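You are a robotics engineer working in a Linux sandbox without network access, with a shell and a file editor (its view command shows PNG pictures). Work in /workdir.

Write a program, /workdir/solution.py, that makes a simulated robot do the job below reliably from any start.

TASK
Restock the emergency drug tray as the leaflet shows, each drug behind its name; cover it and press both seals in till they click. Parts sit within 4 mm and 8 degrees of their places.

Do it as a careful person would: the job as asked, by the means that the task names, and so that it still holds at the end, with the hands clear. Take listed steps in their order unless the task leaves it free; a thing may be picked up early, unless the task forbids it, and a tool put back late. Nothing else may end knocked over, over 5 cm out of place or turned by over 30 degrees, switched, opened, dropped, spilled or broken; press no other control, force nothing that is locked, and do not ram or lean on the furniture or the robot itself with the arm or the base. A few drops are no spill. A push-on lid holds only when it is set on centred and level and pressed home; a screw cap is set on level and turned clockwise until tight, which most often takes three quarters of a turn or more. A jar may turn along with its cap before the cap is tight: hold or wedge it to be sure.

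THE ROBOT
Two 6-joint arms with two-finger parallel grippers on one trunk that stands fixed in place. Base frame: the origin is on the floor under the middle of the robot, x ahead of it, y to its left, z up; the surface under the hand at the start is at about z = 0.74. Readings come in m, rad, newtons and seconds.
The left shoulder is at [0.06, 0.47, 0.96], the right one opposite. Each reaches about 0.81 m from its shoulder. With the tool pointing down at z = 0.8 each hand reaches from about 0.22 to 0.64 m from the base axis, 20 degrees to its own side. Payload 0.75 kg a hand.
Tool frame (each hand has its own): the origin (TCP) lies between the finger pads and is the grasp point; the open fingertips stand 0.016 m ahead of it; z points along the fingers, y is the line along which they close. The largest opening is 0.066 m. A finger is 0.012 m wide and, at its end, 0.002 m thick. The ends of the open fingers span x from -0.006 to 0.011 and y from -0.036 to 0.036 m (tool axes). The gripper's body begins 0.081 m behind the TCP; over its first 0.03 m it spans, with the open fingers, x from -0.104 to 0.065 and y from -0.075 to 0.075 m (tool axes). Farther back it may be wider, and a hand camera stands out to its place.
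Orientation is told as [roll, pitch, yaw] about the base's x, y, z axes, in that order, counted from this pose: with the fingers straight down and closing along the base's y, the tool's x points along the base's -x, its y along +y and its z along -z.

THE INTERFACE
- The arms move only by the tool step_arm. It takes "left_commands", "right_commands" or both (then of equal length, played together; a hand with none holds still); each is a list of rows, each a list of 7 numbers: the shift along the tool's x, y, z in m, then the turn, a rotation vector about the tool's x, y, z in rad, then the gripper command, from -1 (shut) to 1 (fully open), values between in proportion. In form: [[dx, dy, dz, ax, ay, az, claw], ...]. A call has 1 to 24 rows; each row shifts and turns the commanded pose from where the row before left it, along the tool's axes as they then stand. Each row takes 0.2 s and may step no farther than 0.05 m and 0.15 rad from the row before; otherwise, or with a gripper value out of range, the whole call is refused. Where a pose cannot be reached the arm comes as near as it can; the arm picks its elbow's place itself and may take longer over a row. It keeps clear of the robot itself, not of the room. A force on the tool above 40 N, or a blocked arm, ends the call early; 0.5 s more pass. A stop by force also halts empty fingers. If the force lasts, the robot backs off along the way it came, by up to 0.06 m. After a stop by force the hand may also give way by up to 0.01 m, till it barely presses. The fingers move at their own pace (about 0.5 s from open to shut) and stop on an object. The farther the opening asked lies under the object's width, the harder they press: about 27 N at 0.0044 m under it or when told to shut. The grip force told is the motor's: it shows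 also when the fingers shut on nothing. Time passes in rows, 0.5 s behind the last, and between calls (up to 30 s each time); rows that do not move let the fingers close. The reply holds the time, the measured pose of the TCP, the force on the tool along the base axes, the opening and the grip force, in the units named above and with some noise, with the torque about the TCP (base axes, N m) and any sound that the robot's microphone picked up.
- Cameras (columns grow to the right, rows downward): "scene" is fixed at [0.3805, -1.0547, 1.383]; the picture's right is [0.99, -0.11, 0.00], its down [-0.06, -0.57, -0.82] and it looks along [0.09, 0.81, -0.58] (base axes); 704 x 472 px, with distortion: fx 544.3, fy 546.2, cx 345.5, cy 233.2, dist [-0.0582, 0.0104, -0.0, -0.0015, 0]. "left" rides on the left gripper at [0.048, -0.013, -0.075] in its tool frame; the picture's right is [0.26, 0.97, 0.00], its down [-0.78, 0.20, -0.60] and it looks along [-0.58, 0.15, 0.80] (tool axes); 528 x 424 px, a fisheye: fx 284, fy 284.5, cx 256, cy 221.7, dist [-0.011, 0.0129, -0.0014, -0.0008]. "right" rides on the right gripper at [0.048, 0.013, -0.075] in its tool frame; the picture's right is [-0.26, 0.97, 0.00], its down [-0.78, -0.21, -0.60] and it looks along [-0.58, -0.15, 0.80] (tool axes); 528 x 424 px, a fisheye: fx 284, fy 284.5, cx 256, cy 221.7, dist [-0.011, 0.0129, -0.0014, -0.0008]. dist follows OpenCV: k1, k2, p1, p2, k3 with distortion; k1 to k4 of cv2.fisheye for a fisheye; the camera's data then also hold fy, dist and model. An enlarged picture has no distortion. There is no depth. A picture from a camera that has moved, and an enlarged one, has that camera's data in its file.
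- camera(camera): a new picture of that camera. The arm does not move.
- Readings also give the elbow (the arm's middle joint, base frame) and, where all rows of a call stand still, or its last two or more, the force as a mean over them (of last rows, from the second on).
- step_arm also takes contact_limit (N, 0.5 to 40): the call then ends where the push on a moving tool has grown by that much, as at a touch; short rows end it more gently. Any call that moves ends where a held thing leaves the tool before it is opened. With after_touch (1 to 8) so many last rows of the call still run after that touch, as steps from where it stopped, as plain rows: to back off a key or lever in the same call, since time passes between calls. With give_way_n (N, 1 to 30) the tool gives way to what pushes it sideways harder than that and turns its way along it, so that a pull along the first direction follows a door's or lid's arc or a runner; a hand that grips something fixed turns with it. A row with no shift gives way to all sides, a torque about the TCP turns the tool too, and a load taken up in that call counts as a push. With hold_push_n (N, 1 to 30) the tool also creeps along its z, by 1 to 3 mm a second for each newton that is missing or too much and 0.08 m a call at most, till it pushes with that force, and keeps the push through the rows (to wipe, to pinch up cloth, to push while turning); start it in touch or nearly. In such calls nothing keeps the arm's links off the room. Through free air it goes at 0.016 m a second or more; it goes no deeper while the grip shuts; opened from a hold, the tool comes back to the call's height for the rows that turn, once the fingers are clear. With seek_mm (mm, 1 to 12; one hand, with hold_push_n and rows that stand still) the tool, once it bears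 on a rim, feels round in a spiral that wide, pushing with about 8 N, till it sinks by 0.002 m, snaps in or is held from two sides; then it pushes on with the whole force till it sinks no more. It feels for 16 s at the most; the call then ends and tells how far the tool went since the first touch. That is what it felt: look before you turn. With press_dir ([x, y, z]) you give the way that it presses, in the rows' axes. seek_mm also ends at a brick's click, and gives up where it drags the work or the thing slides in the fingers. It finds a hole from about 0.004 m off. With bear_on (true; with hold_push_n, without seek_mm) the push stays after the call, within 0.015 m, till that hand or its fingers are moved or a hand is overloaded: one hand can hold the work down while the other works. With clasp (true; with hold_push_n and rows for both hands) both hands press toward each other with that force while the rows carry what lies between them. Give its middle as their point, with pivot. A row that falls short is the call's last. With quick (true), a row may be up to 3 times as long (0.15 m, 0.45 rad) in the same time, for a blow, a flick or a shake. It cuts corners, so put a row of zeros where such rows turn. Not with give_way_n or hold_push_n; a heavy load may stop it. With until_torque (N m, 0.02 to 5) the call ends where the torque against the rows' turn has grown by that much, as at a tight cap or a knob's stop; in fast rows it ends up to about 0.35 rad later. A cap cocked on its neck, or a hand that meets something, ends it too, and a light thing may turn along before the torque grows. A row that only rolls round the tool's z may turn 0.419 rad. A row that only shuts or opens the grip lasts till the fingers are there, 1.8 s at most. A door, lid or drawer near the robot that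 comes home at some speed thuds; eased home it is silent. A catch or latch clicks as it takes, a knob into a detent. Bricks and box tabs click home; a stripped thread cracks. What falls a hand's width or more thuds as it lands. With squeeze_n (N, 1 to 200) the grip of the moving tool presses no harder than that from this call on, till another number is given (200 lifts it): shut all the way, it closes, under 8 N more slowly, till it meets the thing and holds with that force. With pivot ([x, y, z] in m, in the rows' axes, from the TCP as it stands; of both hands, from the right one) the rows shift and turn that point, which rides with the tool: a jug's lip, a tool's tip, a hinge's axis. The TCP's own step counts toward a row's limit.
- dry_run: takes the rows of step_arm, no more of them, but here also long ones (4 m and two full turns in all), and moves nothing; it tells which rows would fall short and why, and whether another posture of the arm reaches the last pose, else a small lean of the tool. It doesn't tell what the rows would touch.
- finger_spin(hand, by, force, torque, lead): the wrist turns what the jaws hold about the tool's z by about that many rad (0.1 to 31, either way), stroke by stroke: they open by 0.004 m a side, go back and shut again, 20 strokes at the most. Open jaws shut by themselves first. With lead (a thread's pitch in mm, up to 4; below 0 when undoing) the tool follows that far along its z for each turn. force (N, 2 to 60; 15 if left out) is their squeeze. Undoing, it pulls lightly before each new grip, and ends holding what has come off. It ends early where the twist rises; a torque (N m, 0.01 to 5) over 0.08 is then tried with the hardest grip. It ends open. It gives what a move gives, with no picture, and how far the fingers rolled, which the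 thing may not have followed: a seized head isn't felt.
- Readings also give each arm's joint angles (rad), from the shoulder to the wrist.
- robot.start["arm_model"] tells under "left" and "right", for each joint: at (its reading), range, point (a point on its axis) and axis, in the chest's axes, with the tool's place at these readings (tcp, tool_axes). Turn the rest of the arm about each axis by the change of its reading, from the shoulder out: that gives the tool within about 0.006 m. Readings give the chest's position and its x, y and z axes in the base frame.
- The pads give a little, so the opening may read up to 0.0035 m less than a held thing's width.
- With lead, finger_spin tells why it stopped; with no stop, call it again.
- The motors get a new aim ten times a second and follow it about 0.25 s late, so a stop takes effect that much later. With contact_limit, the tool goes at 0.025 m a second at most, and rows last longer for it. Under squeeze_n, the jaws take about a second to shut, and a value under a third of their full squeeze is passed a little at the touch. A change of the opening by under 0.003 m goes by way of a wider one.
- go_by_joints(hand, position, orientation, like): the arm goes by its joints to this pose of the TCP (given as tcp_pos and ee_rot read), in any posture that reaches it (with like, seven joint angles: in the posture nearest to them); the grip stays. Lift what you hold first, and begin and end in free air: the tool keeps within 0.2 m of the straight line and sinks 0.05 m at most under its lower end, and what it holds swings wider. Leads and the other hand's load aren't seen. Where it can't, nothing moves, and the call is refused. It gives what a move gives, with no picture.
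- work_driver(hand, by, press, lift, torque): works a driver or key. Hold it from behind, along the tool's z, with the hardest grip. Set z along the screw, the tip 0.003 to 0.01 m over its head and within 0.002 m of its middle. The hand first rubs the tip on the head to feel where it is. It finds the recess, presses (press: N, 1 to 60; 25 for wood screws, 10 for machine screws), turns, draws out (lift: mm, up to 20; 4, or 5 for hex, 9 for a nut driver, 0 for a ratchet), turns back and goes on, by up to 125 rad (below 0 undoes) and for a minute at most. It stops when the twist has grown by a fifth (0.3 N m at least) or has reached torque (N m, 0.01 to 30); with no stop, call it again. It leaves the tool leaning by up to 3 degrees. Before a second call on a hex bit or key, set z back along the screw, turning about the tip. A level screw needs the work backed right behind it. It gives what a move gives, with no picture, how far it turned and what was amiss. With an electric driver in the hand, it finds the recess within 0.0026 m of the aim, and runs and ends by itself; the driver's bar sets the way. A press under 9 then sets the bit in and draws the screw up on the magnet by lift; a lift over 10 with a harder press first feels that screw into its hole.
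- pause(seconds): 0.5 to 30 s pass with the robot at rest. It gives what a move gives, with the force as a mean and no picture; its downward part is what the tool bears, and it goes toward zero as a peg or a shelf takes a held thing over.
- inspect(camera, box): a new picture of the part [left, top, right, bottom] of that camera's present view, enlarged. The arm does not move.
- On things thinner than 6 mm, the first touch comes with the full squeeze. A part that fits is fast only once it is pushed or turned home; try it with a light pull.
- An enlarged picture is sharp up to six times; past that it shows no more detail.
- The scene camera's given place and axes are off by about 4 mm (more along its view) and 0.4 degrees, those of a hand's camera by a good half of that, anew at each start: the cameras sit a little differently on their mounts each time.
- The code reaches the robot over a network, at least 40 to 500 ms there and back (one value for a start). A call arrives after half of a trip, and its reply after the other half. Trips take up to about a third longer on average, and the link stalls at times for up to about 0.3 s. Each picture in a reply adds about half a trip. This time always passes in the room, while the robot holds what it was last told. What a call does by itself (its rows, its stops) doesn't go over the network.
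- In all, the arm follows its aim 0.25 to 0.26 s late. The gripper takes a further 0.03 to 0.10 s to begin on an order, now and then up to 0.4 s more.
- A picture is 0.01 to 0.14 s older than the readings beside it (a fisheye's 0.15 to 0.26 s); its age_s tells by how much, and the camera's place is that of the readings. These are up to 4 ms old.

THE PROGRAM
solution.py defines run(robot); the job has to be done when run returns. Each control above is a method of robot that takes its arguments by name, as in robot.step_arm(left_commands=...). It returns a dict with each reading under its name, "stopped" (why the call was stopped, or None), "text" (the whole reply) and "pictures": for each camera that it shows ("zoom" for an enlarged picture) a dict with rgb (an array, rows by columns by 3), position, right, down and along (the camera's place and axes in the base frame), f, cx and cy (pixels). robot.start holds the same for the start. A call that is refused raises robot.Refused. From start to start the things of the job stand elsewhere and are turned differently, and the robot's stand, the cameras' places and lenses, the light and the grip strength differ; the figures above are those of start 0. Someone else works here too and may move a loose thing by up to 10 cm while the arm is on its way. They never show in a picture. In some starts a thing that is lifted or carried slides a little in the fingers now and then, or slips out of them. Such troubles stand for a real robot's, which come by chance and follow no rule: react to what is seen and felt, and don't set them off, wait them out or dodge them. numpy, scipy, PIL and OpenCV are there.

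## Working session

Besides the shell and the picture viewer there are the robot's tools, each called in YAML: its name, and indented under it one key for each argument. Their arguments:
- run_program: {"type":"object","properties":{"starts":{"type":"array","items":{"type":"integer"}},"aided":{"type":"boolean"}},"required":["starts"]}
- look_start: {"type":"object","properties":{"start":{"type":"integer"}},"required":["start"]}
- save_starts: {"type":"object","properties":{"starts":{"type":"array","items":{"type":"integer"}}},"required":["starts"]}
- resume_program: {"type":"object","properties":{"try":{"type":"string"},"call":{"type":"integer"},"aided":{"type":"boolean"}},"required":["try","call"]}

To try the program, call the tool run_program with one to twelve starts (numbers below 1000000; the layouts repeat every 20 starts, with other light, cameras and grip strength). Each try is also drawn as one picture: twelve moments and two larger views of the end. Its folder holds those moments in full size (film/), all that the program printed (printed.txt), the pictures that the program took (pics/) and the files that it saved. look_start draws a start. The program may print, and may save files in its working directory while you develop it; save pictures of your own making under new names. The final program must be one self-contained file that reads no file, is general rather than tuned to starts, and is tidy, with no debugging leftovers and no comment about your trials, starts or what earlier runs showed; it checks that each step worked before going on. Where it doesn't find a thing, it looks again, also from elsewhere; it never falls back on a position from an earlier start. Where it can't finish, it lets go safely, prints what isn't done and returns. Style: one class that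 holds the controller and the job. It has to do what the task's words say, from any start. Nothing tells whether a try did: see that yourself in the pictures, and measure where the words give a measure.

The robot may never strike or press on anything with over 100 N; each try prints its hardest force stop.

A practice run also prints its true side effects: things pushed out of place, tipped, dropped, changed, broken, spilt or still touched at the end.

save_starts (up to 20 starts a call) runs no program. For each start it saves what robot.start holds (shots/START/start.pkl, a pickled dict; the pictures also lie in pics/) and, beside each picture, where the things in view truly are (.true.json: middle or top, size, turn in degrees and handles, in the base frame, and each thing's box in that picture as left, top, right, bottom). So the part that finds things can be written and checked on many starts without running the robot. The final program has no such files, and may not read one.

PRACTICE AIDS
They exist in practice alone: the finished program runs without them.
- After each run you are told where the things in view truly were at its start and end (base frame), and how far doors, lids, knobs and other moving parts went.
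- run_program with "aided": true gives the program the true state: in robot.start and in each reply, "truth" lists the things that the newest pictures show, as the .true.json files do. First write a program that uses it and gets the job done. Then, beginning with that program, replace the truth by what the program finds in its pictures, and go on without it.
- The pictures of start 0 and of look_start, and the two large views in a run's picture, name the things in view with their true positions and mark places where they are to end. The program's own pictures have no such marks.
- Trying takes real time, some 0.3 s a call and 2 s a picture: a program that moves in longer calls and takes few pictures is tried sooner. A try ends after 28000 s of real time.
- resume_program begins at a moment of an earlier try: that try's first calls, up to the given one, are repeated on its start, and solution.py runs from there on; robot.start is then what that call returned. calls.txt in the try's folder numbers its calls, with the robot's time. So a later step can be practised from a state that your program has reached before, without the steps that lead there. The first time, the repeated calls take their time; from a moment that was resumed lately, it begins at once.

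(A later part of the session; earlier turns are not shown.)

```bash
cd /workdir && sed -n 1,480p src/40_ctl.py
```

```text
# ---------------------------------------------------------------- the robot and its job

CAMERA_AT = np.array([48, 0, -75]) * MM
HOUSING = np.array([-104, 0, -120]) * MM
# Nearer than this x and lower than this z, the gripper's housing would meet the robot's base.
BASE_CORNER = (0.26, 0.87)
OPEN = 66 * MM
REACH = 0.595
FARTHEST = 0.72
STIFFNESS = np.array([200, 200, 200, 25, 25, 25])
PARKED = dict(left=aimed(-0.5, 0.1, [0.30, 0.27, 1.02]), right=aimed(0.0, 0.1, [0.36, -0.50, 1.02]))
# How far a hand's model may be off: joint zeros, the arm's footing and the tool's seat.
MODEL_SPREAD = np.r_[np.array([2, 1, 1, 6, 1.5, 6]) * DEG, [4 * MM] * 3, np.array([0.5, 0.7, 0.3]) * DEG,
                     [1 * MM] * 3, [0.3 * DEG] * 3]
WORK_MIDDLE = np.array([0.45, -0.15, 0.8])
LOOSELY = [50, 50, 50, 9, 9, 17]
# Where to aim beside a mouth, one try after the other: along the hand's heading and to its left.
OFFSETS = np.array([[-0.6, 0, 0], [-1.8, 0, 0], [0.4, -0.6, 0], [-0.7, 0.8, 0], [-1.2, -1, 0], [-3, 0, 0], [1.6, 0, 0]]) * MM
# Where to look for loose parts: hand, middle of the view, heading and tilt.
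STATIONS = [("left", (0.39, 0.055), -0.8, 0.15), ("left", (0.53, 0.055), -0.5, 0.3), ("left", (0.36, -0.08), -1.1, 0.3),
            ("left", (0.42, 0.21), -0.3, 0.15), ("left", (0.60, 0.18), -0.6, 0.45), ("right", (0.52, -0.09), 0.8, 0.3),
            ("right", (0.36, -0.16), 0.6, 0.1), ("right", (0.48, -0.27), 0.1, 0.15), ("right", (0.36, -0.34), -0.2, 0.1),
            ("right", (0.62, -0.12), 0.5, 0.5), ("right", (0.40, 0.05), 1.0, 0.35), ("right", (0.52, -0.42), 0.0, 0.2)]


def raised(pose, height):
    return shift(z=height) @ pose


def heading_of(tool):
    return np.arctan2(-tool[0, 1], tool[1, 1])


def slant_cost(tool):
    """The hand works best leaning a little."""
    return 1.5 * (np.pi - lean_of(tool) - 0.25) ** 2


def opening_for(width, skew):
    return min(width + (13 + 35 * abs(skew)) * MM, OPEN)


def around(middle, size):
    return np.asarray(middle) + size * np.array([[x, y, 0] for x in (-1, 0, 1) for y in (-1, 0, 1)])


class Restocker:
    def __init__(self, robot):
        self.robot = robot
        self.state = robot.start
        self.hands = {}
        for side in ("left", "right"):
            chain = make_chain(robot.start["arm_model"][side], np.array(robot.start["chest position"]))
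            picture, read = robot.start["pictures"][side], self.read_pose(side)
            mount = inv(read) @ self.given_pose(picture)
            self.hands[side] = Record(
                side=side, chain=chain, angles=chain.at.copy(), command=read, opening=OPEN, parked=False,
                model=np.zeros(18), given_mount=mount, mount=mount, gain=white_balance(picture["rgb"]), lens=picture,
                lag=np.array([[-4, -19, -7, -4, -6, -6], [4, 7, 9, 4, 3, 6]]) * MM, lead=np.zeros(6),
                load=None, hold=None)
        self.left, self.right = self.hands["left"], self.hands["right"]
        self.tray = self.cover = None
        self.calibrated = self.filled = self.covered = self.clicked = False
        self.loose, self.stocked, self.pinned, self.sealed = [], {}, set(), set()
        self.relay = None
        self.ceiling = TABLE + 102 * MM
        self.take(robot.start)

    # ------------------------------------------------------------ readings and the hand's model

    def read_pose(self, side):
        turn = Rotation.from_euler("xyz", self.state[side + "_ee_rot"]).as_matrix()
        return frame(turn @ DOWNWARD, self.state[side + "_tcp_pos"])

    @staticmethod
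    def given_pose(picture):
        axes = np.array([picture["right"], picture["down"], picture["along"]]).T
        return frame(Rotation.from_matrix(axes).as_matrix(), picture["position"])

    def take(self, reply):
        self.state = reply
        self.clicked |= any("heard" in row and ("snap" in row or "click" in row) for row in reply.get("text", "").splitlines())
        for hand in self.hands.values():
            rough = np.array(reply[hand.side + "_joint angles"])[JOINTS]
            hand.angles = inverse(hand.chain, self.read_pose(hand.side), rough)[0]
        return reply

    def gap(self, hand):
        return self.state[hand.side + "_opening"]

    @staticmethod
    def footing(model):
        return frame(at=WORK_MIDDLE) @ twist(model[6:12]) @ frame(at=-WORK_MIDDLE)

    def tool(self, hand, angles=None, model=None):
        """Where the fingers truly are."""
        angles, model = hand.angles if angles is None else angles, hand.model if model is None else model
        return self.footing(model) @ forward(hand.chain, angles + model[:6]) @ twist(model[12:])

    @staticmethod
    def azimuth(hand, place):
        way = place - hand.chain.points[1]
        return np.arctan2(way[1], way[0])

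    def angles_for(self, hand, goal):
        """The joint readings at which the fingers truly are at the goal."""
        model = hand.model
        wanted = inv(self.footing(model)) @ goal @ inv(twist(model[12:]))
        angles, miss = inverse(hand.chain, wanted, posture(hand.chain, wanted))
        if miss > 10 * MM:
            raise RuntimeError(f"the {hand.side} hand cannot reach {goal[:3, 3].round(2)}")
        return angles - model[:6]

    # ------------------------------------------------------------ moving
    # Friction holds each joint short of its command. hand.lag tells by how much, when the joint turns
    # backward and forward, and every command leads its goal by that much.

    @staticmethod
    def still(hand, count=1):
        return [[0.0] * 6 + [float(np.clip(2 * hand.opening / OPEN - 1, -1, 1))]] * count

    def rows_to(self, hand, goal, stride=35 * MM):
        way = untwist(inv(hand.command) @ goal)
        count = int(max(1, np.ceil(np.linalg.norm(way[:3]) / stride), np.ceil(np.linalg.norm(way[3:]) / 0.13)))
        hand.command = goal
        return [[*(twist(way * k / count)[:3, :3].T @ way[:3] / count).tolist(), *(way[3:] / count).tolist(),
                 self.still(hand)[0][6]] for k in range(count)]

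    def leads(self, hand, angles, sense):
        """The lead of each joint for its sense of turning; raising the arm takes more when it is stretched."""
        stretch = np.linalg.norm((carry(forward(hand.chain, angles), 0.6 * WRIST) - hand.chain.points[1])[:2])
        backward = hand.lag[0] * [1, (stretch / 0.49) ** 2, 1, 1, 1, 1]
        return np.where(sense > 0, hand.lag[1], np.where(sense < 0, backward, hand.lead))

    def anchor(self, hand):
        hand.command = forward(hand.chain, hand.angles + hand.lead)

    def play(self, hand, rows):
        for begin in range(0, len(rows), 24):
            reply = self.take(self.robot.step_arm(**{hand.side + "_commands": rows[begin:begin + 24]}))
            if reply["stopped"]:
                hand.lead = hand.lag.mean(0)
            if reply["stopped"] or "out of reach" in reply["text"]:
                self.anchor(hand)
                break
        if hand.load and self.gap(hand) < 8 * MM:
            name, hand.load = hand.load.name, None
            raise RuntimeError(f"the {name} slipped out of the fingers")
        if reply["stopped"]:
            raise RuntimeError(f"the {hand.side} hand was stopped: {reply['stopped']}")
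        return reply

    def go(self, hand, *goals, stride=35 * MM, wait=0, straight=False):
        """Go through the poses. To start straight, the joints first take up their new leads."""
        rows, angles, hand.parked = [], hand.angles, False
        for goal in goals:
            before, angles = angles, self.angles_for(hand, goal)
            turned = angles - before
            hand.lead = self.leads(hand, angles, np.sign(turned) * (np.abs(turned) > 0.002))
            command = forward(hand.chain, angles + hand.lead)
            if straight or stride < 10 * MM:
                rows += self.rows_to(hand, forward(hand.chain, before + hand.lead))
            if abs(turned[5]) > 2:
                halfway = forward(hand.chain, before + turned / 2)[:3, :3]
                rows += self.rows_to(hand, frame(halfway, (hand.command[:3, 3] + command[:3, 3]) / 2), stride)
            rows += self.rows_to(hand, command, stride)
        self.play(hand, rows + self.still(hand, wait))
        for joint in np.flatnonzero(np.abs(turned) > 0.03):
            hand.lag[int(turned[joint] > 0), joint] += 0.2 * np.clip(angles[joint] - hand.angles[joint], -0.01, 0.01)

    def glide(self, hand, goal, stride=6 * MM):
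        """Go on the same way, with the same lead."""
        command = forward(hand.chain, self.angles_for(hand, goal) + hand.lead)
        return self.play(hand, self.rows_to(hand, command, stride))

    def bear_down(self, hand, force):
        """Push straight down from where the fingers are."""
        torques = forward(hand.chain, hand.angles + hand.model[:6], True)[1][:3].T @ (-force * UP)
        command = forward(hand.chain, hand.angles + hand.lead + torques / STIFFNESS)
        return self.play(hand, self.rows_to(hand, command, 10 * MM) + self.still(hand))

    def home_in(self, hand, goal, point, tolerance, tries):
        """Bring a point of the tool onto its place from above, with every joint ready to go on straight down.

        The same slow approach is repeated, each time corrected by a part of what the one before missed.
        """
        angles = self.angles_for(hand, goal)
        onward = self.angles_for(hand, raised(goal, -10 * MM)) - angles
        sense = np.where(onward > 0, 1, -1)
        run_up = sense * np.maximum(np.abs(onward), 0.012)
        hand.lead = self.leads(hand, angles, sense)
        slack = sense * np.clip(sense * (hand.lead - self.leads(hand, angles, -sense)), 0.006, 0.03)
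        for attempt in range(tries):
            end = angles + hand.lead
            rows = self.rows_to(hand, forward(hand.chain, end - run_up - slack)) + self.still(hand)
            for share in (1, 2 / 3, 1 / 3, 0):
                rows += self.rows_to(hand, forward(hand.chain, end - share * run_up))
            self.play(hand, rows)
            miss = carry(goal, point) - carry(self.tool(hand), point)
            if attempt and np.linalg.norm(miss) > (14 * MM if attempt < tries - 1 else 7 * MM):
                raise RuntimeError(f"something is in the {hand.side} hand's way")
            if not attempt:
                hand.lag[(sense > 0) * 1, range(6)] += 0.3 * np.clip(angles - hand.angles, -0.01, 0.01)
            if np.linalg.norm(miss * [1, 1, 0.3]) < tolerance * (1 + 0.15 * attempt) or attempt == tries - 1:
                return
            hand.lead = hand.lead + (0.5 if attempt else 0.8) * (angles - hand.angles)

    def grip(self, hand, opening):
        hand.opening = opening
        self.play(hand, self.still(hand))

    def aloft(self, hand, tool):
        """The pose above this one at which the fingers and their load clear everything on the table."""
        lowest = carry(tool, GRIPPER_CORNERS)[:, 2].min()
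        if hand.load:
            lowest = min(lowest, carry(tool @ hand.hold, hand.load.foot * UP)[2] - hand.load.margin)
        return raised(tool, max(0.0, self.ceiling - lowest))

    def rise(self, hand, wait=0):
        tool = self.tool(hand)
        above = self.aloft(hand, tool)
        if above[2, 3] > tool[2, 3] + 5 * MM:
            self.go(hand, above, stride=20 * MM, wait=wait, straight=True)

    def travel(self, hand, goal):
        """Go to the pose by way of the free air above, and come to rest there."""
        other = self.left if hand is self.right else self.right
        self.park(other)
        self.rise(hand)
        goal = self.aloft(hand, goal)
        for attempt in range(4):
            if attempt > 1 or hand.angles[4] < 0 or abs(self.angles_for(hand, goal) - hand.angles)[3] > 2.6:
                self.swing(hand, goal)
            self.go(hand, goal, wait=2)
            if np.abs(untwist(inv(goal) @ self.tool(hand)) * [1, 1, 1, 0.3, 0.3, 0.3]).max() < 15 * MM:
                return
            self.anchor(hand)
        raise RuntimeError(f"the {hand.side} hand does not get to {goal[:3, 3].round(2)}")

    def swing(self, hand, goal):
        """Change the arm's posture by its joints, well above everything."""
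        tool = self.tool(hand)
        self.go(hand, raised(tool, max(5 * MM, self.ceiling + 90 * MM - tool[2, 3])))
        angles = self.angles_for(hand, raised(goal, max(0.0, self.ceiling + 90 * MM - goal[2, 3])))
        pose = forward(hand.chain, angles)
        turn = Rotation.from_matrix(pose[:3, :3] @ DOWNWARD).as_euler("xyz")
        self.take(self.robot.go_by_joints(hand=hand.side, position=pose[:3, 3].tolist(), orientation=turn.tolist(),
                                          like=np.insert(angles, 2, 0).tolist()))
        hand.command = self.read_pose(hand.side)

    def park(self, hand):
        if not hand.parked:
            self.rise(hand)
            self.go(hand, PARKED[hand.side])
            hand.parked = True

    # ------------------------------------------------------------ looking

    def view_of(self, hand, picture):
        angles = inverse(hand.chain, self.given_pose(picture) @ inv(hand.given_mount), hand.angles)[0]
        view = make_view(picture, hand.gain, self.tool(hand, angles) @ hand.mount)
        view.angles, view.hand, view.tool = angles, hand, self.tool(hand, angles)
        return view

    def look(self, hand, points=None):
        """A picture of the hand's camera, enlarged to the part that holds the points."""
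        if points is None:
            return self.view_of(hand, self.robot.camera(camera=hand.side)["pictures"][hand.side])
        lens = make_view(hand.lens, 1, self.tool(hand) @ hand.mount)
        pixels = np.clip(project(lens, points), [70, 0], lens.size - [70, 60])
        low, high = pixels.min(0) - 12, pixels.max(0) + 12
        half = min(max(45, (high - low).max() / 2), lens.size.min() / 2)
        middle = np.clip((low + high) / 2, half, lens.size - half)
        box = [int(round(value)) for value in (*(middle - half), *(middle + half))]
        return self.view_of(hand, self.robot.inspect(camera=hand.side, box=box)["pictures"]["zoom"])

    def view_from(self, hand, target, heading, tilt, distance=0.26):
        """Move the camera to where it sees the target clear of the fingers."""
        self.rise(hand)
        hand.opening = hand.opening if hand.load else OPEN
        pose = aimed(heading, tilt)
        sight = CAMERA_AT + distance * np.array([-0.24, 0, 0.97])
        self.travel(hand, frame(at=target - carry(pose, sight)) @ pose)

    # ------------------------------------------------------------ learning where the hands truly are

    def seat_camera(self, hand):
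        """Find how the camera sits on the gripper, from the fingers that it sees."""
        picture, outline = hand.lens, finger_outline(self.gap(hand))
        for tilt in (0.4, -0.2, None):
            found = fit(make_view(picture, hand.gain, hand.given_mount), lambda eye: outline, np.eye(4),
                        [2.5] * 3 + [0.25] * 3, (25, 16, 10, 6, 4, 3), about=frame(at=CAMERA_AT))
            if found.share > 0.7 and found.strain < 4:
                hand.mount = inv(found.pose) @ hand.given_mount
                return
            if tilt is not None:
                self.go(hand, PARKED[hand.side] @ twist([0, 0, 0, 0, tilt, 0]), wait=2)
                picture = self.robot.camera(camera=hand.side)["pictures"][hand.side]

    def solve_models(self, sights):
        """Fit both hands' models, and the tray's place, to what the cameras saw of the tray."""
        hands = list(self.hands.values())
        noise = np.array([0.3 * MM] * 3 + [0.1 * DEG] * 3)

        def unpack(x):
            models = {hand.side: x[18 * k:18 * k + 18] * MODEL_SPREAD for k, hand in enumerate(hands)}
            return models, yawed(x[38], [x[36], x[37], FOAM])

        def misses(x):
            models, tray = unpack(x)
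            return [untwist(inv(self.tool(sight.hand, sight.angles, models[sight.hand.side]) @ sight.hand.mount)
                            @ tray @ inv(sight.tray)) / noise for sight in sights]

        start = np.r_[(*(hand.model / MODEL_SPREAD for hand in hands), self.tray[:2, 3], yaw_of(self.tray))]
        best = least_squares(lambda x: np.concatenate([*misses(x), x[:36]]), start, x_scale="jac", max_nfev=15).x
        models, self.tray = unpack(best)
        for hand in hands:
            hand.model = models[hand.side]
        return np.abs(misses(best)).max()

    def calibrate(self):
        """Look at the tray from several sides with each hand; its print serves as the gauge."""
        sights = []

        def add(view):
            tray = self.seek_tray(view)
            if tray is not None:
                sights.append(Record(hand=view.hand, angles=view.angles, tray=inv(view.pose) @ tray))
                return self.solve_models(sights)
            return 0.0

        for hand in self.hands.values():
            self.seat_camera(hand)
        add(self.view_of(self.right, self.right.lens))
        if self.tray is None:
            self.find_tray()
        for _ in range(3):
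            worst = 0.0
            for heading, tilt in ((-0.9, 0.05), (-0.4, 0.5), (0.3, 0.55), (0.8, 0.15)):
                middle = self.tray[:3, 3]
                self.view_from(self.right, middle, self.azimuth(self.right, middle) + heading, tilt, 0.25)
                worst = max(worst, add(self.look(self.right, around(middle, 0.13))))
            for place, heading, tilt in (([0.45, 0.0, 0.95], -1.6, 0.55), ([0.36, -0.02, 0.97], -1.1, 0.45),
                                         ([0.30, -0.08, 0.93], -0.6, 0.5), ([0.42, -0.08, 0.87], -1.2, 0.8)):
                self.travel(self.left, aimed(heading, tilt, place))
                worst = max(worst, add(self.look(self.left, around(self.tray[:3, 3], 0.14))))
            if worst < 8 and all(sum(sight.hand is hand for sight in sights) >= 3 for hand in self.hands.values()):
                self.calibrated = True
                return
            sights.clear()
        raise RuntimeError("the views of the tray do not agree")

    # ------------------------------------------------------------ finding things

    def stocked_parts(self):
        return [Record(name=name, pose=self.tray @ pose) for (name, _, _), pose in self.stocked.items()]

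    def part_solids_but(self, one):
        return [body for part in self.loose + self.stocked_parts() if part is not one for body in part_solids(part)]

    def load_solids(self, hand):
        if hand.load and hand.load.name in SHAPES:
            return part_solids(Record(name=hand.load.name, pose=self.tool(hand) @ hand.hold))
        if hand.load or self.covered:
            return cover_screens(self.tool(hand) @ hand.hold if hand.load else self.cover)
        return []

    def match_tray(self, view, start, spread, reaches):
        """The tray's pose as this picture shows it, or None."""
        outline = np.vstack([NAME_OUTLINE] + [pocket_outline(*pocket) for pocket in POCKETS if pocket not in self.stocked]
                            + [lug_outline(carry(inv(start), view.pose[:3, 3]), end) for end in {-1, 1} - self.pinned])
        screens = [body for part in self.stocked_parts() for body in part_solids(part)] + self.load_solids(view.hand)
        found = fit(view, lambda eye: outline, start, spread, reaches, screens=screens, about=frame(
            start[:3, :3], carry(start, np.clip(carry(inv(start), view.tool[:3, 3]), [-0.13, -0.09, 0], [0.13, 0.09, 0]))))
        if found.count < 40 or found.share < 0.55 - 0.2 * ramp(found.count, 60, 120):
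            return None
        self.tray = yawed(yaw_of(found.pose), [*found.pose[:2, 3], FOAM])
        if self.covered:
            self.cover = self.tray @ COVER_SEAT
        return found.pose

    def seek_tray(self, view):
        """Match the tray where it was last seen, or else anywhere in the picture."""
        def starts():
            if self.tray is not None:
                yield self.tray
            yield from find_pattern(view, NAME_PATCHES, FOAM, [0.48, -0.22], 0.34)

        for start in starts():
            rough = fit(view, lambda eye: NAME_OUTLINE, start, LOOSELY, (20, 14, 9, 6))
            pose = self.match_tray(view, rough.pose, LOOSELY, (6, 4, 3)) if rough.count > 60 else None
            if pose is not None:
                return pose
        return None

    def find_tray(self):
        for x, y, heading in ((0.47, -0.26, 0.1), (0.47, -0.14, 0.7), (0.47, -0.38, -0.3)):
            self.view_from(self.right, np.array([x, y, FOAM]), heading, 0.15, 0.30)
            if self.seek_tray(self.look(self.right)) is not None:
                return
        raise RuntimeError("the tray is not to be seen")

    def over_tray(self, place):
        return gaps(np.r_[place[:2], TABLE + MM], tray_solids(self.tray)) < 0

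    def standing_in(self, view, name, depth):
        """The parts of this name that the picture shows upright, outside the tray."""
        found = []
        for start in spot(view, name, standing_poses(name), outline_for(name)):
            match = fit(view, outline_for(name), start, [4, 4, depth, 0.3, 0.3, 0.01 if SHAPES[name].is_round else 10],
                        (9, 6, 4, 3))
            place = match.pose[:3, 3]
            if match.share > (0.7 if name == "seal" else 0.6) and match.count > 30 and place[0] < FARTHEST \
                    and not self.over_tray(place) and all(np.linalg.norm(place - part.pose[:3, 3]) > 15 * MM for part in found):
                found.append(Record(name=name, pose=yawed(yaw_of(match.pose), place), astray=False))
        return found

    def note(self, view, depth):
        """Enter the parts that the picture shows in the list of loose ones; gives their entries."""
        entries = []
        for part in (part for name in dict.fromkeys(self.wanted()) for part in self.standing_in(view, name, depth)):
            known = [old for old in self.loose if np.linalg.norm((old.pose - part.pose)[:2, 3]) < 14 * MM]
            if not known:
                self.loose.append(part)
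                entries.append(part)
            elif known[0].name == part.name and not known[0].astray:
                turn = yaw_of(known[0].pose if SHAPES[part.name].is_round else part.pose)
                known[0].pose = yawed(turn, part.pose[:3, 3])
                entries.append(known[0])
        return entries

    def wanted(self):
        return [pocket[0] for pocket in POCKETS if pocket not in self.stocked] + ["seal"] * (2 - len(self.pinned))

    def named(self, name):
        return [part for part in self.loose if part.name == name]

    def missing(self, name):
        return self.wanted().count(name) > len(self.named(name))

    def survey(self):
        """Look over the table until all the parts that are still wanted have been seen."""
        self.loose, self.relay, views = [], None, []
        for side, (x, y), heading, tilt in STATIONS:
            self.view_from(self.hands[side], np.array([x, y, BOARD + 40 * MM]), heading, tilt, 0.27)
            views.append(self.look(self.hands[side], around([x, y, BOARD + 40 * MM], 0.1)))
            self.note(views[-1], 1)
            if not any(map(self.missing, SHAPES)):
                return
        for name in filter(self.missing, SHAPES):
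            self.find_astray(views, name)
        for part in [part for part in self.loose if part.astray]:
            middle = middle_of(part)
            if self.cover is None and middle[1] < self.tray[1, 3] - 0.1:
                self.find_cover()
            far, hand = min(((np.linalg.norm((middle - hand.chain.points[1])[:2]), hand) for hand in self.hands.values()),
                            key=by_cost)
            self.view_from(hand, middle, self.azimuth(hand, middle), np.clip((far - 0.53) / 0.3, 0.1, 0.9), 0.21)
            self.succeeds(self.look_again, hand, part)

    def match_astray(self, view, part):
        """The part as the picture shows it near this pose, however it lies or leans; or None."""
        axis, eye = part.pose[:3, 2], view.pose[:3, 3]
        screens = self.part_solids_but(part)
        match = fit(view, outline_for(part.name, True, True), part.pose, [5, 5, 4, 6, 10, 10], (14, 9, 6, 4, 3),
                    about=yawed(np.arctan2(axis[1], axis[0]), middle_of(part)), screens=screens)
        found = Record(name=part.name, pose=match.pose, astray=True, worth=match.count * match.share ** 3)
        middle = middle_of(found)
        sunk = max(0.0, TABLE + SHAPES[part.name].width / 2 - middle[2])
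        found.pose = frame(at=(eye - middle) * sunk / (eye - middle)[2]) @ found.pose
        is_free = gaps(middle, screens + tray_solids(self.tray)) > 3 * MM and middle[0] < FARTHEST
        is_clear = match.count > 40 and match.share > 0.55 - 0.15 * ramp(match.count, 60, 100)
        return found if is_clear and match.strain < 4 and is_free else None

    def find_astray(self, views, name, guesses=()):
        """Search the pictures for parts of this name that have fallen over or onto the tray."""
        known, found = self.part_solids_but(None), [self.match_astray(view, guess) for view, guess in product(views, guesses)]
        for view, floor, stances in product(views, (BOARD, FOAM), (lying_poses(name), standing_poses(name))):
```

```bash
cd /workdir && sed -n 481,980p src/40_ctl.py
```

```text
            def may_be(place):
                return (place[0] < FARTHEST and self.over_tray(place) == (floor == FOAM)
                        and not is_hidden(place, view.pose[:3, 3], known))

            starts = spot(view, name, [raised(stance, floor - BOARD) for stance in stances], outline_for(name, True, True), may_be)
            found += [self.match_astray(view, Record(name=name, pose=start)) for start in starts]
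        for part in sorted(filter(None, found), key=lambda part: -part.worth):
            if self.missing(name) and gaps(middle_of(part), self.part_solids_but(None)) > 3 * MM:
                self.loose.append(part)

    def look_again(self, hand, part):
        """Take a close look at a part; gives its corrected entry in the list of loose ones."""
        middle, count = middle_of(part), len(self.named(part.name))
        view = self.look(hand, around(middle if part.astray else carry(part.pose, SHAPES[part.name].height * UP), 55 * MM))
        if part.astray or not any(entry is part for entry in self.note(view, 2)):
            self.loose = [other for other in self.loose if other is not part]
            self.find_astray([view], part.name, [part])
        if len(self.named(part.name)) < count:
            raise RuntimeError(f"the {part.name} is no longer where it was")
        return min(self.named(part.name), key=lambda other: np.linalg.norm(middle_of(other) - middle))

    def match_load(self, hand, view):
        """Find how the load now sits between the fingers."""
        outline_of, pad = hand.load.outline_of, view.tool @ frame(at=PAD)
        spread, best = [3, 0.5, 3, 0.6, 5, 0.6], None
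        for x, z, pitch in [(0, 0, 0)] + [(x, z, pitch) for x in (0, -4, 4) for z in (0, 5, 10, 15) for pitch in (0, -12, 12)]:
            start = pad @ twist([x * MM, 0, z * MM, 0, pitch * DEG, 0]) @ inv(pad) @ view.tool @ hand.hold
            found = fit(view, outline_of, start, spread, (16, 10, 6, 4, 3), about=pad)
            if best is None or found.count > best.count:
                best = found
            if best.share > 0.7:
                break
        if best.share < 0.45:
            raise RuntimeError(f"the {hand.load.name} cannot be made out between the fingers")
        hand.hold = inv(view.tool) @ best.pose

    # ------------------------------------------------------------ choosing how to hold things

    def obstacles(self, near, without=None):
        parts = [part for part in self.loose + self.stocked_parts()
                 if part is not without and np.linalg.norm((part.pose - near)[:2, 3]) < 0.2]
        solids = [body for part in parts for body in part_solids(part)] + [solid(np.eye(4), 9, 9, 0, TABLE - MM)]
        return solids + (cover_solids(self.cover) if self.cover is not None else [])

    def effort(self, hand, tool, points, solids):
        """How awkward a pose of the tool is; endless where it is out of reach or too near something."""
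        arm = carry(tool, WRIST) - hand.chain.points[1]
        reach = max(np.linalg.norm(arm), np.linalg.norm(arm + (self.ceiling + 30 * MM - tool[2, 3]) * UP))
        if not 0.22 < reach < REACH or tool[2, 2] > -0.35 or (carry(tool, HOUSING)[::2] < BASE_CORNER).all():
            return np.inf
        shoulder, _, swivel, bend, roll = np.abs(posture(hand.chain, tool)[1:])
        if shoulder > 1.17 or swivel > 2 or not 0.22 < bend < 2.05 or roll > 2.8:
            return np.inf
        room = gaps(carry(tool, points), solids).min()
        strain = 0.1 * roll + 0.3 * ramp(reach, REACH - 0.02, REACH) + 0.3 * ramp(bend, 0.45, 0.22)
        return np.inf if room < 2 * MM else (4 * MM / room) ** 2 + strain

    def best_goal(self, hand, hold, width, goals, part=None):
        """Of the poses at which a part may be left, the easiest with this hold, and its effort."""
        points, solids = gripper_points(width + 7 * MM), self.obstacles(goals[0][1], part)
        if not self.over_tray(goals[0][1][:3, 3]):
            solids += tray_solids(self.tray)
        return min(((extra + self.effort(hand, goal @ inv(hold), points, solids), goal) for extra, goal in goals),
                   key=by_cost)

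    def grasps(self, hand, part, grip, skew):
        """For each tilt of the hand, the easiest grasp at this height of the part: its effort, and how the part sits
        between the fingers before and after they shut. They come askew by the given angle and turn the part."""
        shape, is_seal = SHAPES[part.name], part.name == "seal"
        solids, grasps = self.obstacles(part.pose, part) + tray_solids(self.tray), []
        points = {size: gripper_points(opening_for(size, skew)) for size in (shape.length, shape.width)}
        turns = np.arange(-180, 180, 10 if shape.is_round else 90) * DEG if shape.is_round or part.astray else [0.0]
        spins = [yawed(turn) for turn in turns]
        squared = part.pose @ pivoted(skew * part.pose[2, :3], grip * UP)
        for tilt in np.arange(-2.45, 2.5, 0.1) if part.astray else np.arange(0.075, 0.95 if is_seal else 0.7, 0.075):
            leaning, options = aimed(np.pi / 2, tilt, grip * UP) @ frame(at=-PAD), []
            for turn, spin in zip(turns, spins):
                tool = squared @ spin @ leaning
                if tool[2, 2] < -0.55 and abs(tool[2, 1]) < 0.35:
                    hold = inv(tool) @ squared
                    cost = slant_cost(tool) + (4 * tool[2, 1] ** 2 if is_seal or part.astray else 0.1 * turn ** 2)
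                    cost += self.effort(hand, tool, points[breadth(shape, hold)], solids)
                    options.append((cost, inv(tool) @ part.pose, hold))
            grasps += sorted(options, key=by_cost)[:1]
        return sorted(grasps, key=by_cost)

    def best_hold(self, hand, part, goals):
        """The easiest hold that takes the part from where it is to one of the goals, and its effort.

        A fallen drug that cannot be grasped the usual way is grasped near its foot, and askew if need be.
        """
        shape, best = SHAPES[part.name], (np.inf, None)
        ways = [(0.0, shape.grip, 0.0)]
        if is_lying(part) and part.name != "seal":
            ways += [(1 + 5 * abs(skew), shape.height - shape.grip, skew) for skew in (0, -0.2, 0.2, -0.4, 0.4)]
        for extra, grip, skew in ways:
            for cost, first_hold, hold in self.grasps(hand, part, grip, skew) if extra < best[0] else ():
                if extra + cost < best[0]:
                    more, goal = self.best_goal(hand, hold, breadth(shape, hold), goals, part)
                    best = min(best, (extra + cost + more + slant_cost(goal @ inv(hold)), first_hold), key=by_cost)
        return best

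    def best_pick(self, parts, goals):
        """The effort, hand and part with which one of the parts is best taken to one of the goals."""
        return min(((self.best_hold(hand, part, goals)[0], hand, part) for hand in self.hands.values() for part in parts),
                   key=by_cost)

    def lying_spots(self, part, goals):
        """Poses in which to lay a fallen part on bare table so that it can be taken on from there to one of the goals."""
        shape, axis, spots = SHAPES[part.name], part.pose[:3, 2], []
        level = twist([0, 0, 0, *(unit(np.cross(UP, axis)) * (np.pi / 2 - lean_of(part.pose)))]) @ frame(part.pose[:3, :3])
        place = self.free_spots()[0][1][:3, 3] + (shape.length if abs(level[2, 0]) > 0.7 else shape.width) / 2 * UP
        others, self.loose = self.loose, [other for other in self.loose if other is not part]
        for turn in np.arange(0, 360, 30) * DEG:
            laid = Record(name=part.name, pose=yawed(turn, place) @ level @ shift(z=-shape.height / 2), astray=True)
            spots.append((self.best_pick([laid], goals)[0], laid.pose))
        self.loose = others
        return spots

    def on_tray(self, goals):
        return [(extra, self.tray @ goal) for extra, goal in goals]

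    @staticmethod
    def spun(pose, cost_of_turn):
        return [(cost_of_turn * abs(turn), pose @ yawed(turn)) for turn in np.arange(-180, 180, 10) * DEG]

    # ------------------------------------------------------------ handling parts

    def fetch(self, name, goals):
        """Get a part into a hand that can leave it at one of the goals, by way of the table if need be."""
        for _ in range(10):
            parts = self.named(name)
            if not parts:
                raise RuntimeError(f"no {name} is to be seen")
            parts = ([part for part in parts if self.over_tray(middle_of(part))]
                     or [part for part in parts if not part.astray] or parts)
            cost, hand, part = self.best_pick(parts, goals)
            if np.isfinite(cost) if name == "seal" else cost < 1.8 and not is_lying(part):
                if self.pick(hand, part, goals):
                    return hand
            elif not (self.move_on(parts, goals if name == "seal" else self.free_spots())
                      or any(self.move_on([other], self.free_spots()) for other in self.neighbours(parts[0]))):
                break
        raise RuntimeError(f"no hand can take the {name} to its place")

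    def move_on(self, parts, spots):
        """Take one of the parts to one of the spots, or lay it so that this can be done next; tells if there was a way."""
        cost, hand, part = self.best_pick(parts, spots)
        if not np.isfinite(cost) and any(map(is_lying, parts)):
            part = next(filter(is_lying, parts))
            spots = self.lying_spots(part, spots)
            cost, hand, part = self.best_pick([part], spots)
        if np.isfinite(cost) and self.pick(hand, part, spots):
            self.set_down(hand, spots)
        return np.isfinite(cost)

    def neighbours(self, part):
        """The loose drugs that may be in the fingers' way to this part, the nearest first."""
        near = [(gaps(carry(part.pose, SHAPES[part.name].grip * UP), part_solids(other)), other)
                for other in self.loose if other is not part and other.name != "seal"]
        return [other for gap, other in sorted(near, key=by_cost) if gap < 45 * MM]

    def pick(self, hand, part, goals):
        """Take the part up, unless a close look shows that it is not as it was seen; tells whether it is held."""
        shape, hold, before = SHAPES[part.name], self.best_hold(hand, part, goals)[1], part.pose
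        hand.opening = opening_for(breadth(shape, hold), hold[1, 2])
        self.travel(hand, part.pose @ inv(hold))
        part, marks = self.look_again(hand, part), around(carry(inv(hold), PAD), 10 * MM)
        if np.abs(carry(part.pose, marks) - carry(before, marks))[:, :2].max() > 7 * MM:
            return False
        grasp, ends = part.pose @ inv(hold), carry(part.pose, np.outer([shape.foot, shape.height], UP))[:, 2]
        bulge = shape.length / 2 * np.sin(lean_of(part.pose))
        self.reach_down(hand, grasp, ends.max() + bulge - carry(grasp, PAD)[2] + 8 * MM)
        load = Record(name=part.name, outline_of=outline_for(part.name, True, part.astray), foot=shape.foot,
                      margin=bulge + max(0.0, ends[0] - ends[1]), astray=part.astray)
        self.seize(hand, load, part.pose, breadth(shape, hold))
        self.loose = [other for other in self.loose if other is not part]
        self.go(hand, raised(self.tool(hand), 12 * MM - shape.foot), stride=7 * MM)
        return True

    def reach_down(self, hand, grasp, clear):
        self.go(hand, self.aloft(hand, raised(grasp, clear + 8 * MM)), raised(grasp, clear + 8 * MM), stride=20 * MM)
        self.home_in(hand, raised(grasp, clear), PAD, 1.2 * MM, 4)
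        self.glide(hand, grasp, 7 * MM)

    def seize(self, hand, load, pose, width):
        self.grip(hand, 0)
        if not -4 * MM < self.gap(hand) - width < 2 * MM:
            self.grip(hand, width + 10 * MM)
            raise RuntimeError(f"the fingers did not close on the {load.name}")
        load.held, load.origin = self.gap(hand), pose
        hand.load, hand.hold = load, inv(self.tool(hand)) @ pose
        if load.astray:
            hand.hold = pivoted(np.arcsin(hand.hold[1, 2]) * unit(np.cross([0, 1, 0], hand.hold[:3, 2])), PAD) @ hand.hold
        hand.hold[:3, 3] -= np.array([0, carry(hand.hold, carry(inv(hand.hold), PAD) * UP)[1], 0])

    def release(self, hand, room=8 * MM):
        held, hand.load = hand.load.held, None
        self.grip(hand, held + room)

    def look_at_load(self, hand, *points):
        pose = self.tool(hand) @ hand.hold
        size = 40 * MM if hand.load.name in SHAPES else 110 * MM
        return self.look(hand, np.vstack([around(carry(pose, hand.load.foot * UP), size),
                                          carry(self.tool(hand), [[0, 0, -30 * MM]]), *points]))

    def set_down(self, hand, goals):
        """Leave the load at one of the goals, outside the tray."""
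        load, goal = hand.load, self.easiest(hand, goals)
        clear = 24 * MM if load.name == "seal" else 12 * MM
        self.travel(hand, goal @ inv(hand.hold))
        self.go(hand, raised(goal, clear) @ inv(hand.hold), stride=20 * MM, wait=2)
        self.match_load(hand, self.look_at_load(hand))
        if load.name == "seal":
            self.home_in(hand, raised(goal, clear) @ inv(hand.hold), carry(hand.hold, load.foot * UP), 0.7 * MM, 5)
            self.glide(hand, goal @ inv(hand.hold))
        else:
            self.go(hand, raised(goal, -2 * MM) @ inv(hand.hold), stride=5 * MM)
        pose = frame(goal[:3, :3], [*(self.tool(hand) @ hand.hold)[:2, 3], goal[2, 3]])
        self.release(hand)
        if load.name == "cover":
            self.cover = pose
        else:
            self.loose.append(Record(name=load.name, pose=pose, astray=lean_of(pose) > 0.05))
        self.rise(hand)

    def free_spots(self):
        """Poses on bare table that both hands reach."""
        middle = np.array([0.34, -0.11, TABLE])
        if self.relay is None:
            self.view_from(self.left, middle, -1.1, 0.45, 0.25)
            view = self.look(self.left, around(middle, 0.11))
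            self.note(view, 1)
            colours, places = top_view(view, middle, TABLE, 0.12, 3 * MM)
            bare = cv2.medianBlur((likeness(to_hsv(colours), BOARD_BLUE) < 0.5).astype(np.uint8), 3)
            self.relay = places, cv2.distanceTransform(bare, cv2.DIST_L2, 3) * 3 * MM
        places, room = self.relay
        solids = tray_solids(self.tray) + [body for part in self.loose for body in part_solids(part)]
        room = np.minimum(np.minimum(room + 15 * MM, gaps(places + 5 * MM * UP, solids)), 50 * MM)
        room = np.where(places[..., 0] > 0.303, room - 0.15 * np.linalg.norm(places - [0.3, -0.09, TABLE], axis=2), -1)
        return self.spun(yawed(-np.pi / 2, places.reshape(-1, 3)[room.argmax()]), 0.2)

    def insert(self, hand, goals, depth, entry, clear):
        """Lower the load into the tray until it is entry deep; gives the goal it goes to and the tool's pose there.

        The goals are poses in the tray's frame, and they lie depth below the mouth.
        """
        foot = hand.load.foot * UP
        for offset in OFFSETS:
            goal = inv(self.tray) @ self.easiest(hand, self.on_tray(goals))
            self.travel(hand, self.tray @ goal @ inv(hand.hold))
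            view = self.look_at_load(hand, around((self.tray @ goal)[:3, 3], 70 * MM))
            self.match_load(hand, view)
            tray = self.match_tray(view, self.tray, [4, 4, 2, 0.5, 0.5, 1.5], (16, 10, 6, 4, 3))
            if tray is None:
                self.find_tray()
                continue
            goal = inv(self.tray) @ self.easiest(hand, self.on_tray(goals))
            self.go(hand, self.aloft(hand, tray @ goal @ inv(hand.hold)),
                    raised(tray @ goal, depth + clear + 5 * MM) @ inv(hand.hold), stride=15 * MM, wait=2)
            view = self.look_at_load(hand)
            self.match_load(hand, view)
            closer = self.match_tray(view, tray, [1.5, 1.5, 1, 0.2, 0.2, 0.2], (10, 6, 4, 3))
            seat = (tray if closer is None else closer) @ goal @ inv(hand.hold)
            seat = frame(at=carry(yawed(heading_of(seat)), offset)) @ seat
            self.home_in(hand, raised(seat, depth + clear), carry(hand.hold, foot), 0.7 * MM, 5)
            self.glide(hand, raised(seat, depth - entry))
            if (self.tool(hand) - seat)[2, 3] < depth - entry + 3 * MM:
                return goal, seat
        raise RuntimeError(f"the {hand.load.name} does not go into its place")

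    def easiest(self, hand, goals):
        cost, goal = self.best_goal(hand, hand.hold, hand.load.held, goals)
        if not np.isfinite(cost):
            raise RuntimeError(f"the {hand.load.name} cannot be put in its place as it is held")
        return goal

    def stock(self, pocket):
        name, x, y = pocket
        slot = shift(x * MM, y * MM, -POCKET_DEPTH)
        goals = self.spun(slot, 0.15) if SHAPES[name].is_round else [(0.0, slot)]
        hand = self.fetch(name, self.on_tray(goals))
        goal, seat = self.insert(hand, goals, POCKET_DEPTH, 7 * MM, 2.5 * MM)
        self.glide(hand, raised(seat, -MM))
        self.release(hand)
        self.stocked[pocket] = goal
        self.rise(hand)

    # ------------------------------------------------------------ the cover

    def match_cover(self, view, starts, spread):
        for start in starts:
            found = fit(view, cover_outline, start, spread, (24, 16, 10, 6, 4, 3))
            if found.count > 60 and found.share > 0.55:
                return found.pose
        return None

    def find_cover(self):
        stations = [(0.44, -0.575, -0.2), (0.44, -0.48, 0.0), (0.42, -0.66, -0.5), (0.54, -0.57, 0.3)]
        stations.insert(4 if self.cover is None else 0, (*(self.tray if self.cover is None else self.cover)[:2, 3], 0.3))
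        for x, y, heading in stations:
            self.view_from(self.right, np.array([x, y, BOARD + COVER_HEIGHT]), heading, 0.1, 0.27)
            view = self.look(self.right, around([x, y, BOARD + COVER_HEIGHT], 0.17))
            pose = self.match_cover(view, spot_cover(view, [x, y]), [15, 15, 15, 3, 3, 8])
            if pose is not None:
                self.cover = yawed(wrap(yaw_of(pose), np.pi), pose[:3, 3])
                return
        raise RuntimeError("the cover is not to be seen")

    def pick_cover(self):
        hand, hold = self.right, inv(aimed(0, 0.1, 12 * MM * UP) @ frame(at=-PAD))
        hand.opening = 34 * MM
        self.travel(hand, raised(self.cover, 50 * MM) @ inv(hold))
        view = self.look(hand, around(self.cover[:3, 3], 75 * MM))
        pose = self.match_cover(view, [self.cover], [4, 4, 2, 3, 3, 2])
        if pose is None:
            raise RuntimeError("the cover is no longer where it was")
        self.cover = yawed(yaw_of(pose), pose[:3, 3])
        self.reach_down(hand, self.cover @ inv(hold), 20 * MM)
        load = Record(name="cover", outline_of=cover_outline, foot=-COVER_HEIGHT, margin=25 * MM, astray=False)
        self.seize(hand, load, self.cover, 16 * MM)
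        self.cover = None
        self.go(hand, raised(self.tool(hand), 25 * MM), stride=7 * MM)

    def put_cover(self):
        hand, skirt = self.right, COVER_HEIGHT - COVER_SEAT[2, 3]
        self.find_cover()
        self.pick_cover()
        _, seat = self.insert(hand, [(0.0, COVER_SEAT), (0.0, COVER_SEAT @ yawed(np.pi))], skirt, 10 * MM, 4 * MM)
        self.glide(hand, raised(seat, -3 * MM))
        self.release(hand, 45 * MM)
        self.cover, self.ceiling = self.tray @ COVER_SEAT, FOAM + 105 * MM
        self.go(hand, raised(seat, 60 * MM), stride=20 * MM, straight=True)
        if not self.cover_sits():
            raise RuntimeError("the cover does not sit on the tray")

    def cover_sits(self):
        self.covered = True
        self.view_from(self.right, carry(self.tray, COVER_SEAT[:3, 3]), self.azimuth(self.right, self.tray[:3, 3]), 0.1, 0.24)
        view = self.look(self.right, around(carry(self.tray, COVER_SEAT[:3, 3]), 0.16))
        tray = self.seek_tray(view)
        cover = None if tray is None else self.match_cover(view, [tray @ COVER_SEAT], [6, 6, 10, 3, 3, 3])
        self.covered = cover is not None and np.abs(
            carry(inv(tray @ COVER_SEAT) @ cover, around([0, 0, 0], 0.1)) - around([0, 0, 0], 0.1)).max() < 4.5 * MM
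        return self.covered

    # ------------------------------------------------------------ the seals

    def put_seal(self, end):
        goals = self.spun(shift(end * LUG, 0, SEAL_SEAT + 8 * MM), 0)
        hand = self.fetch("seal", self.on_tray(goals))
        goal, seat = self.insert(hand, goals, 12 * MM, 10 * MM, 2.5 * MM)
        self.glide(hand, raised(seat, -2 * MM))
        self.release(hand, 10 * MM)
        self.pinned.add(end)
        self.rise(hand)

    def press_seal(self, end):
        top = SEAL_SEAT + SHAPES["seal"].height
        points, solids = gripper_points(0), cover_solids(self.cover)

        def pressing(place, heading, tilt):
            return aimed(heading, tilt, place) @ shift(-(4 + 4 * ramp(tilt, 0, 0.05)) * MM, 0, -TIP)

        place = carry(self.tray, [end * (LUG + MM), 0, top])
        cost, hand, tool = min(((self.effort(hand, tool, points, solids) + 8 * tilt, hand, tool)
                                for hand in self.hands.values() for tilt in np.arange(0, 0.9, 0.05)
                                for tool in (pressing(place, heading, tilt) for heading in np.arange(-180, 180, 10) * DEG)),
                               key=by_cost)
        hand.opening = 0
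        self.travel(hand, tool)
        before = self.tray
        self.check_seal(hand, end)
        if np.linalg.norm((self.tray - before)[:2, 3]) > 10 * MM:
            raise RuntimeError("the tray is no longer where it was")
        tool = self.tray @ inv(before) @ tool
        self.clicked = False
        self.reach_down(hand, raised(tool, 5 * MM), 15 * MM)
        for force in (12, 16, 20):
            if not self.clicked:
                self.bear_down(hand, force)
        miss = (self.tool(hand) - tool)[:3, 3]
        self.go(hand, raised(tool, 20 * MM), stride=12 * MM, straight=True)
        self.rise(hand, 2)
        self.check_seal(hand, end)
        was_home = abs(miss[2]) < 1.5 * MM and np.linalg.norm(miss) < 6 * MM
        if not (self.clicked or was_home):
            raise RuntimeError("a seal did not click home")
        self.sealed.add(end)

    def check_seal(self, hand, end):
        """See that the seal stands in its lug."""
        view = self.look(hand, around(carry(self.tray, [end * 125 * MM, 0, 10 * MM]), 70 * MM))
        tray = self.match_tray(view, self.tray, [4, 4, 2, 0.5, 0.5, 1.5], (16, 10, 6, 4, 3))
        if tray is None:
            self.find_tray()
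            raise RuntimeError("the tray is no longer where it was")
        seat = tray @ shift(end * LUG, 0, SEAL_SEAT + 2 * MM)
        if fit(view, outline_for("seal"), seat, [0.5, 0.5, 5, 1, 1, 0.01], (16, 10, 6, 4, 3)).share < 0.5:
            self.pinned.discard(end)
            raise RuntimeError("a seal is not in its lug")

    # ------------------------------------------------------------ the job

    def check_tray(self):
        """See which pockets hold their drug, seated; those that should but do not seem to get further looks."""
        slots = {pocket: shift(pocket[1] * MM, pocket[2] * MM, -POCKET_DEPTH) for pocket in POCKETS}
        seated = set()
        for x, y, distance in ((-55, 10, 0.27), (45, 0, 0.27), (-10, 20, 0.31)):
            target = carry(self.tray, np.array([x, y, 32]) * MM)
            self.view_from(self.right, target, yaw_of(self.tray) + np.pi / 2, 0.4, distance)
            view = self.look(self.right, around(raised(self.tray, 30 * MM)[:3, 3], 0.13))
            tray = self.seek_tray(view)
            if tray is None:
                self.find_tray()
                continue
            solids = {pocket: part_solids(Record(name=pocket[0], pose=tray @ slots[pocket])) for pocket in self.stocked}
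            seated |= {pocket for pocket in POCKETS if self.sits(
                view, pocket[0], tray @ slots[pocket], [solids[other][0] for other in solids if other != pocket])}
            if seated >= set(self.stocked):
                break
        self.stocked = {pocket: slots[pocket] for pocket in seated}

    @staticmethod
    def sits(view, name, pose, screens):
        found = fit(view, outline_for(name), pose, [1.5, 1.5, 1, 1, 1, 0.01 if SHAPES[name].is_round else 2], (8, 5, 3),
                    screens=screens)
        top = SHAPES[name].height * UP
        return found.count > 24 and found.share > 0.45 and np.linalg.norm(carry(found.pose, top) - carry(pose, top)) < 5 * MM

    def free_hands(self):
        """Stand drugs on the table; put a fallen one, a seal or the cover back where it was taken from."""
        for hand in self.hands.values():
            if hand.load:
                self.rise(hand)
                goes_back = hand.load.astray or hand.load.name in ("seal", "cover")
                self.set_down(hand, [(0.0, hand.load.origin)] if goes_back else self.free_spots())

    def fill_tray(self):
        for pocket in POCKETS:
            if pocket not in self.stocked:
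                self.stock(pocket)
        self.check_tray()
        if len(self.stocked) < len(POCKETS):
            raise RuntimeError("not every drug sits in its pocket")
        self.filled = True

    def work(self):
        """Take the job on from wherever it stands."""
        self.free_hands()
        if not self.calibrated:
            self.calibrate()
        elif not self.filled:
            self.check_tray()
        if not self.filled:
            self.survey()
            self.fill_tray()
        if not self.covered:
            self.put_cover()
        if len(self.pinned) < 2:
            self.survey()
        for end in (-1, 1):
            if end not in self.pinned:
                self.put_seal(end)
            if end not in self.sealed:
                self.press_seal(end)

    def undone(self):
        return ([f"{pocket[0]} into its pocket" for pocket in POCKETS if pocket not in self.stocked]
                + ["the cover onto the tray"] * (not self.covered) + ["a seal into its lug"] * (2 - len(self.sealed)))

    def succeeds(self, step, *arguments):
        try:
            step(*arguments)
            return True
        except (RuntimeError, self.robot.Refused) as trouble:
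            self.report(trouble)
            return False

    def report(self, trouble):
        print("Trouble:", trouble)

    def run(self):
        """Work on after a trouble for as long as the job still gets further; then clear the hands."""
        fewest, failures = len(self.undone()), 0
        while failures < 4 and not self.succeeds(self.work):
            failures = 1 if len(self.undone()) < fewest else failures + 1
            fewest = min(fewest, len(self.undone()))
        self.succeeds(self.free_hands)
        for hand in self.hands.values():
            self.succeeds(self.park, hand)
        print("Not done: " + ", ".join(self.undone()) if self.undone() else "The tray is stocked, covered and sealed.")
```

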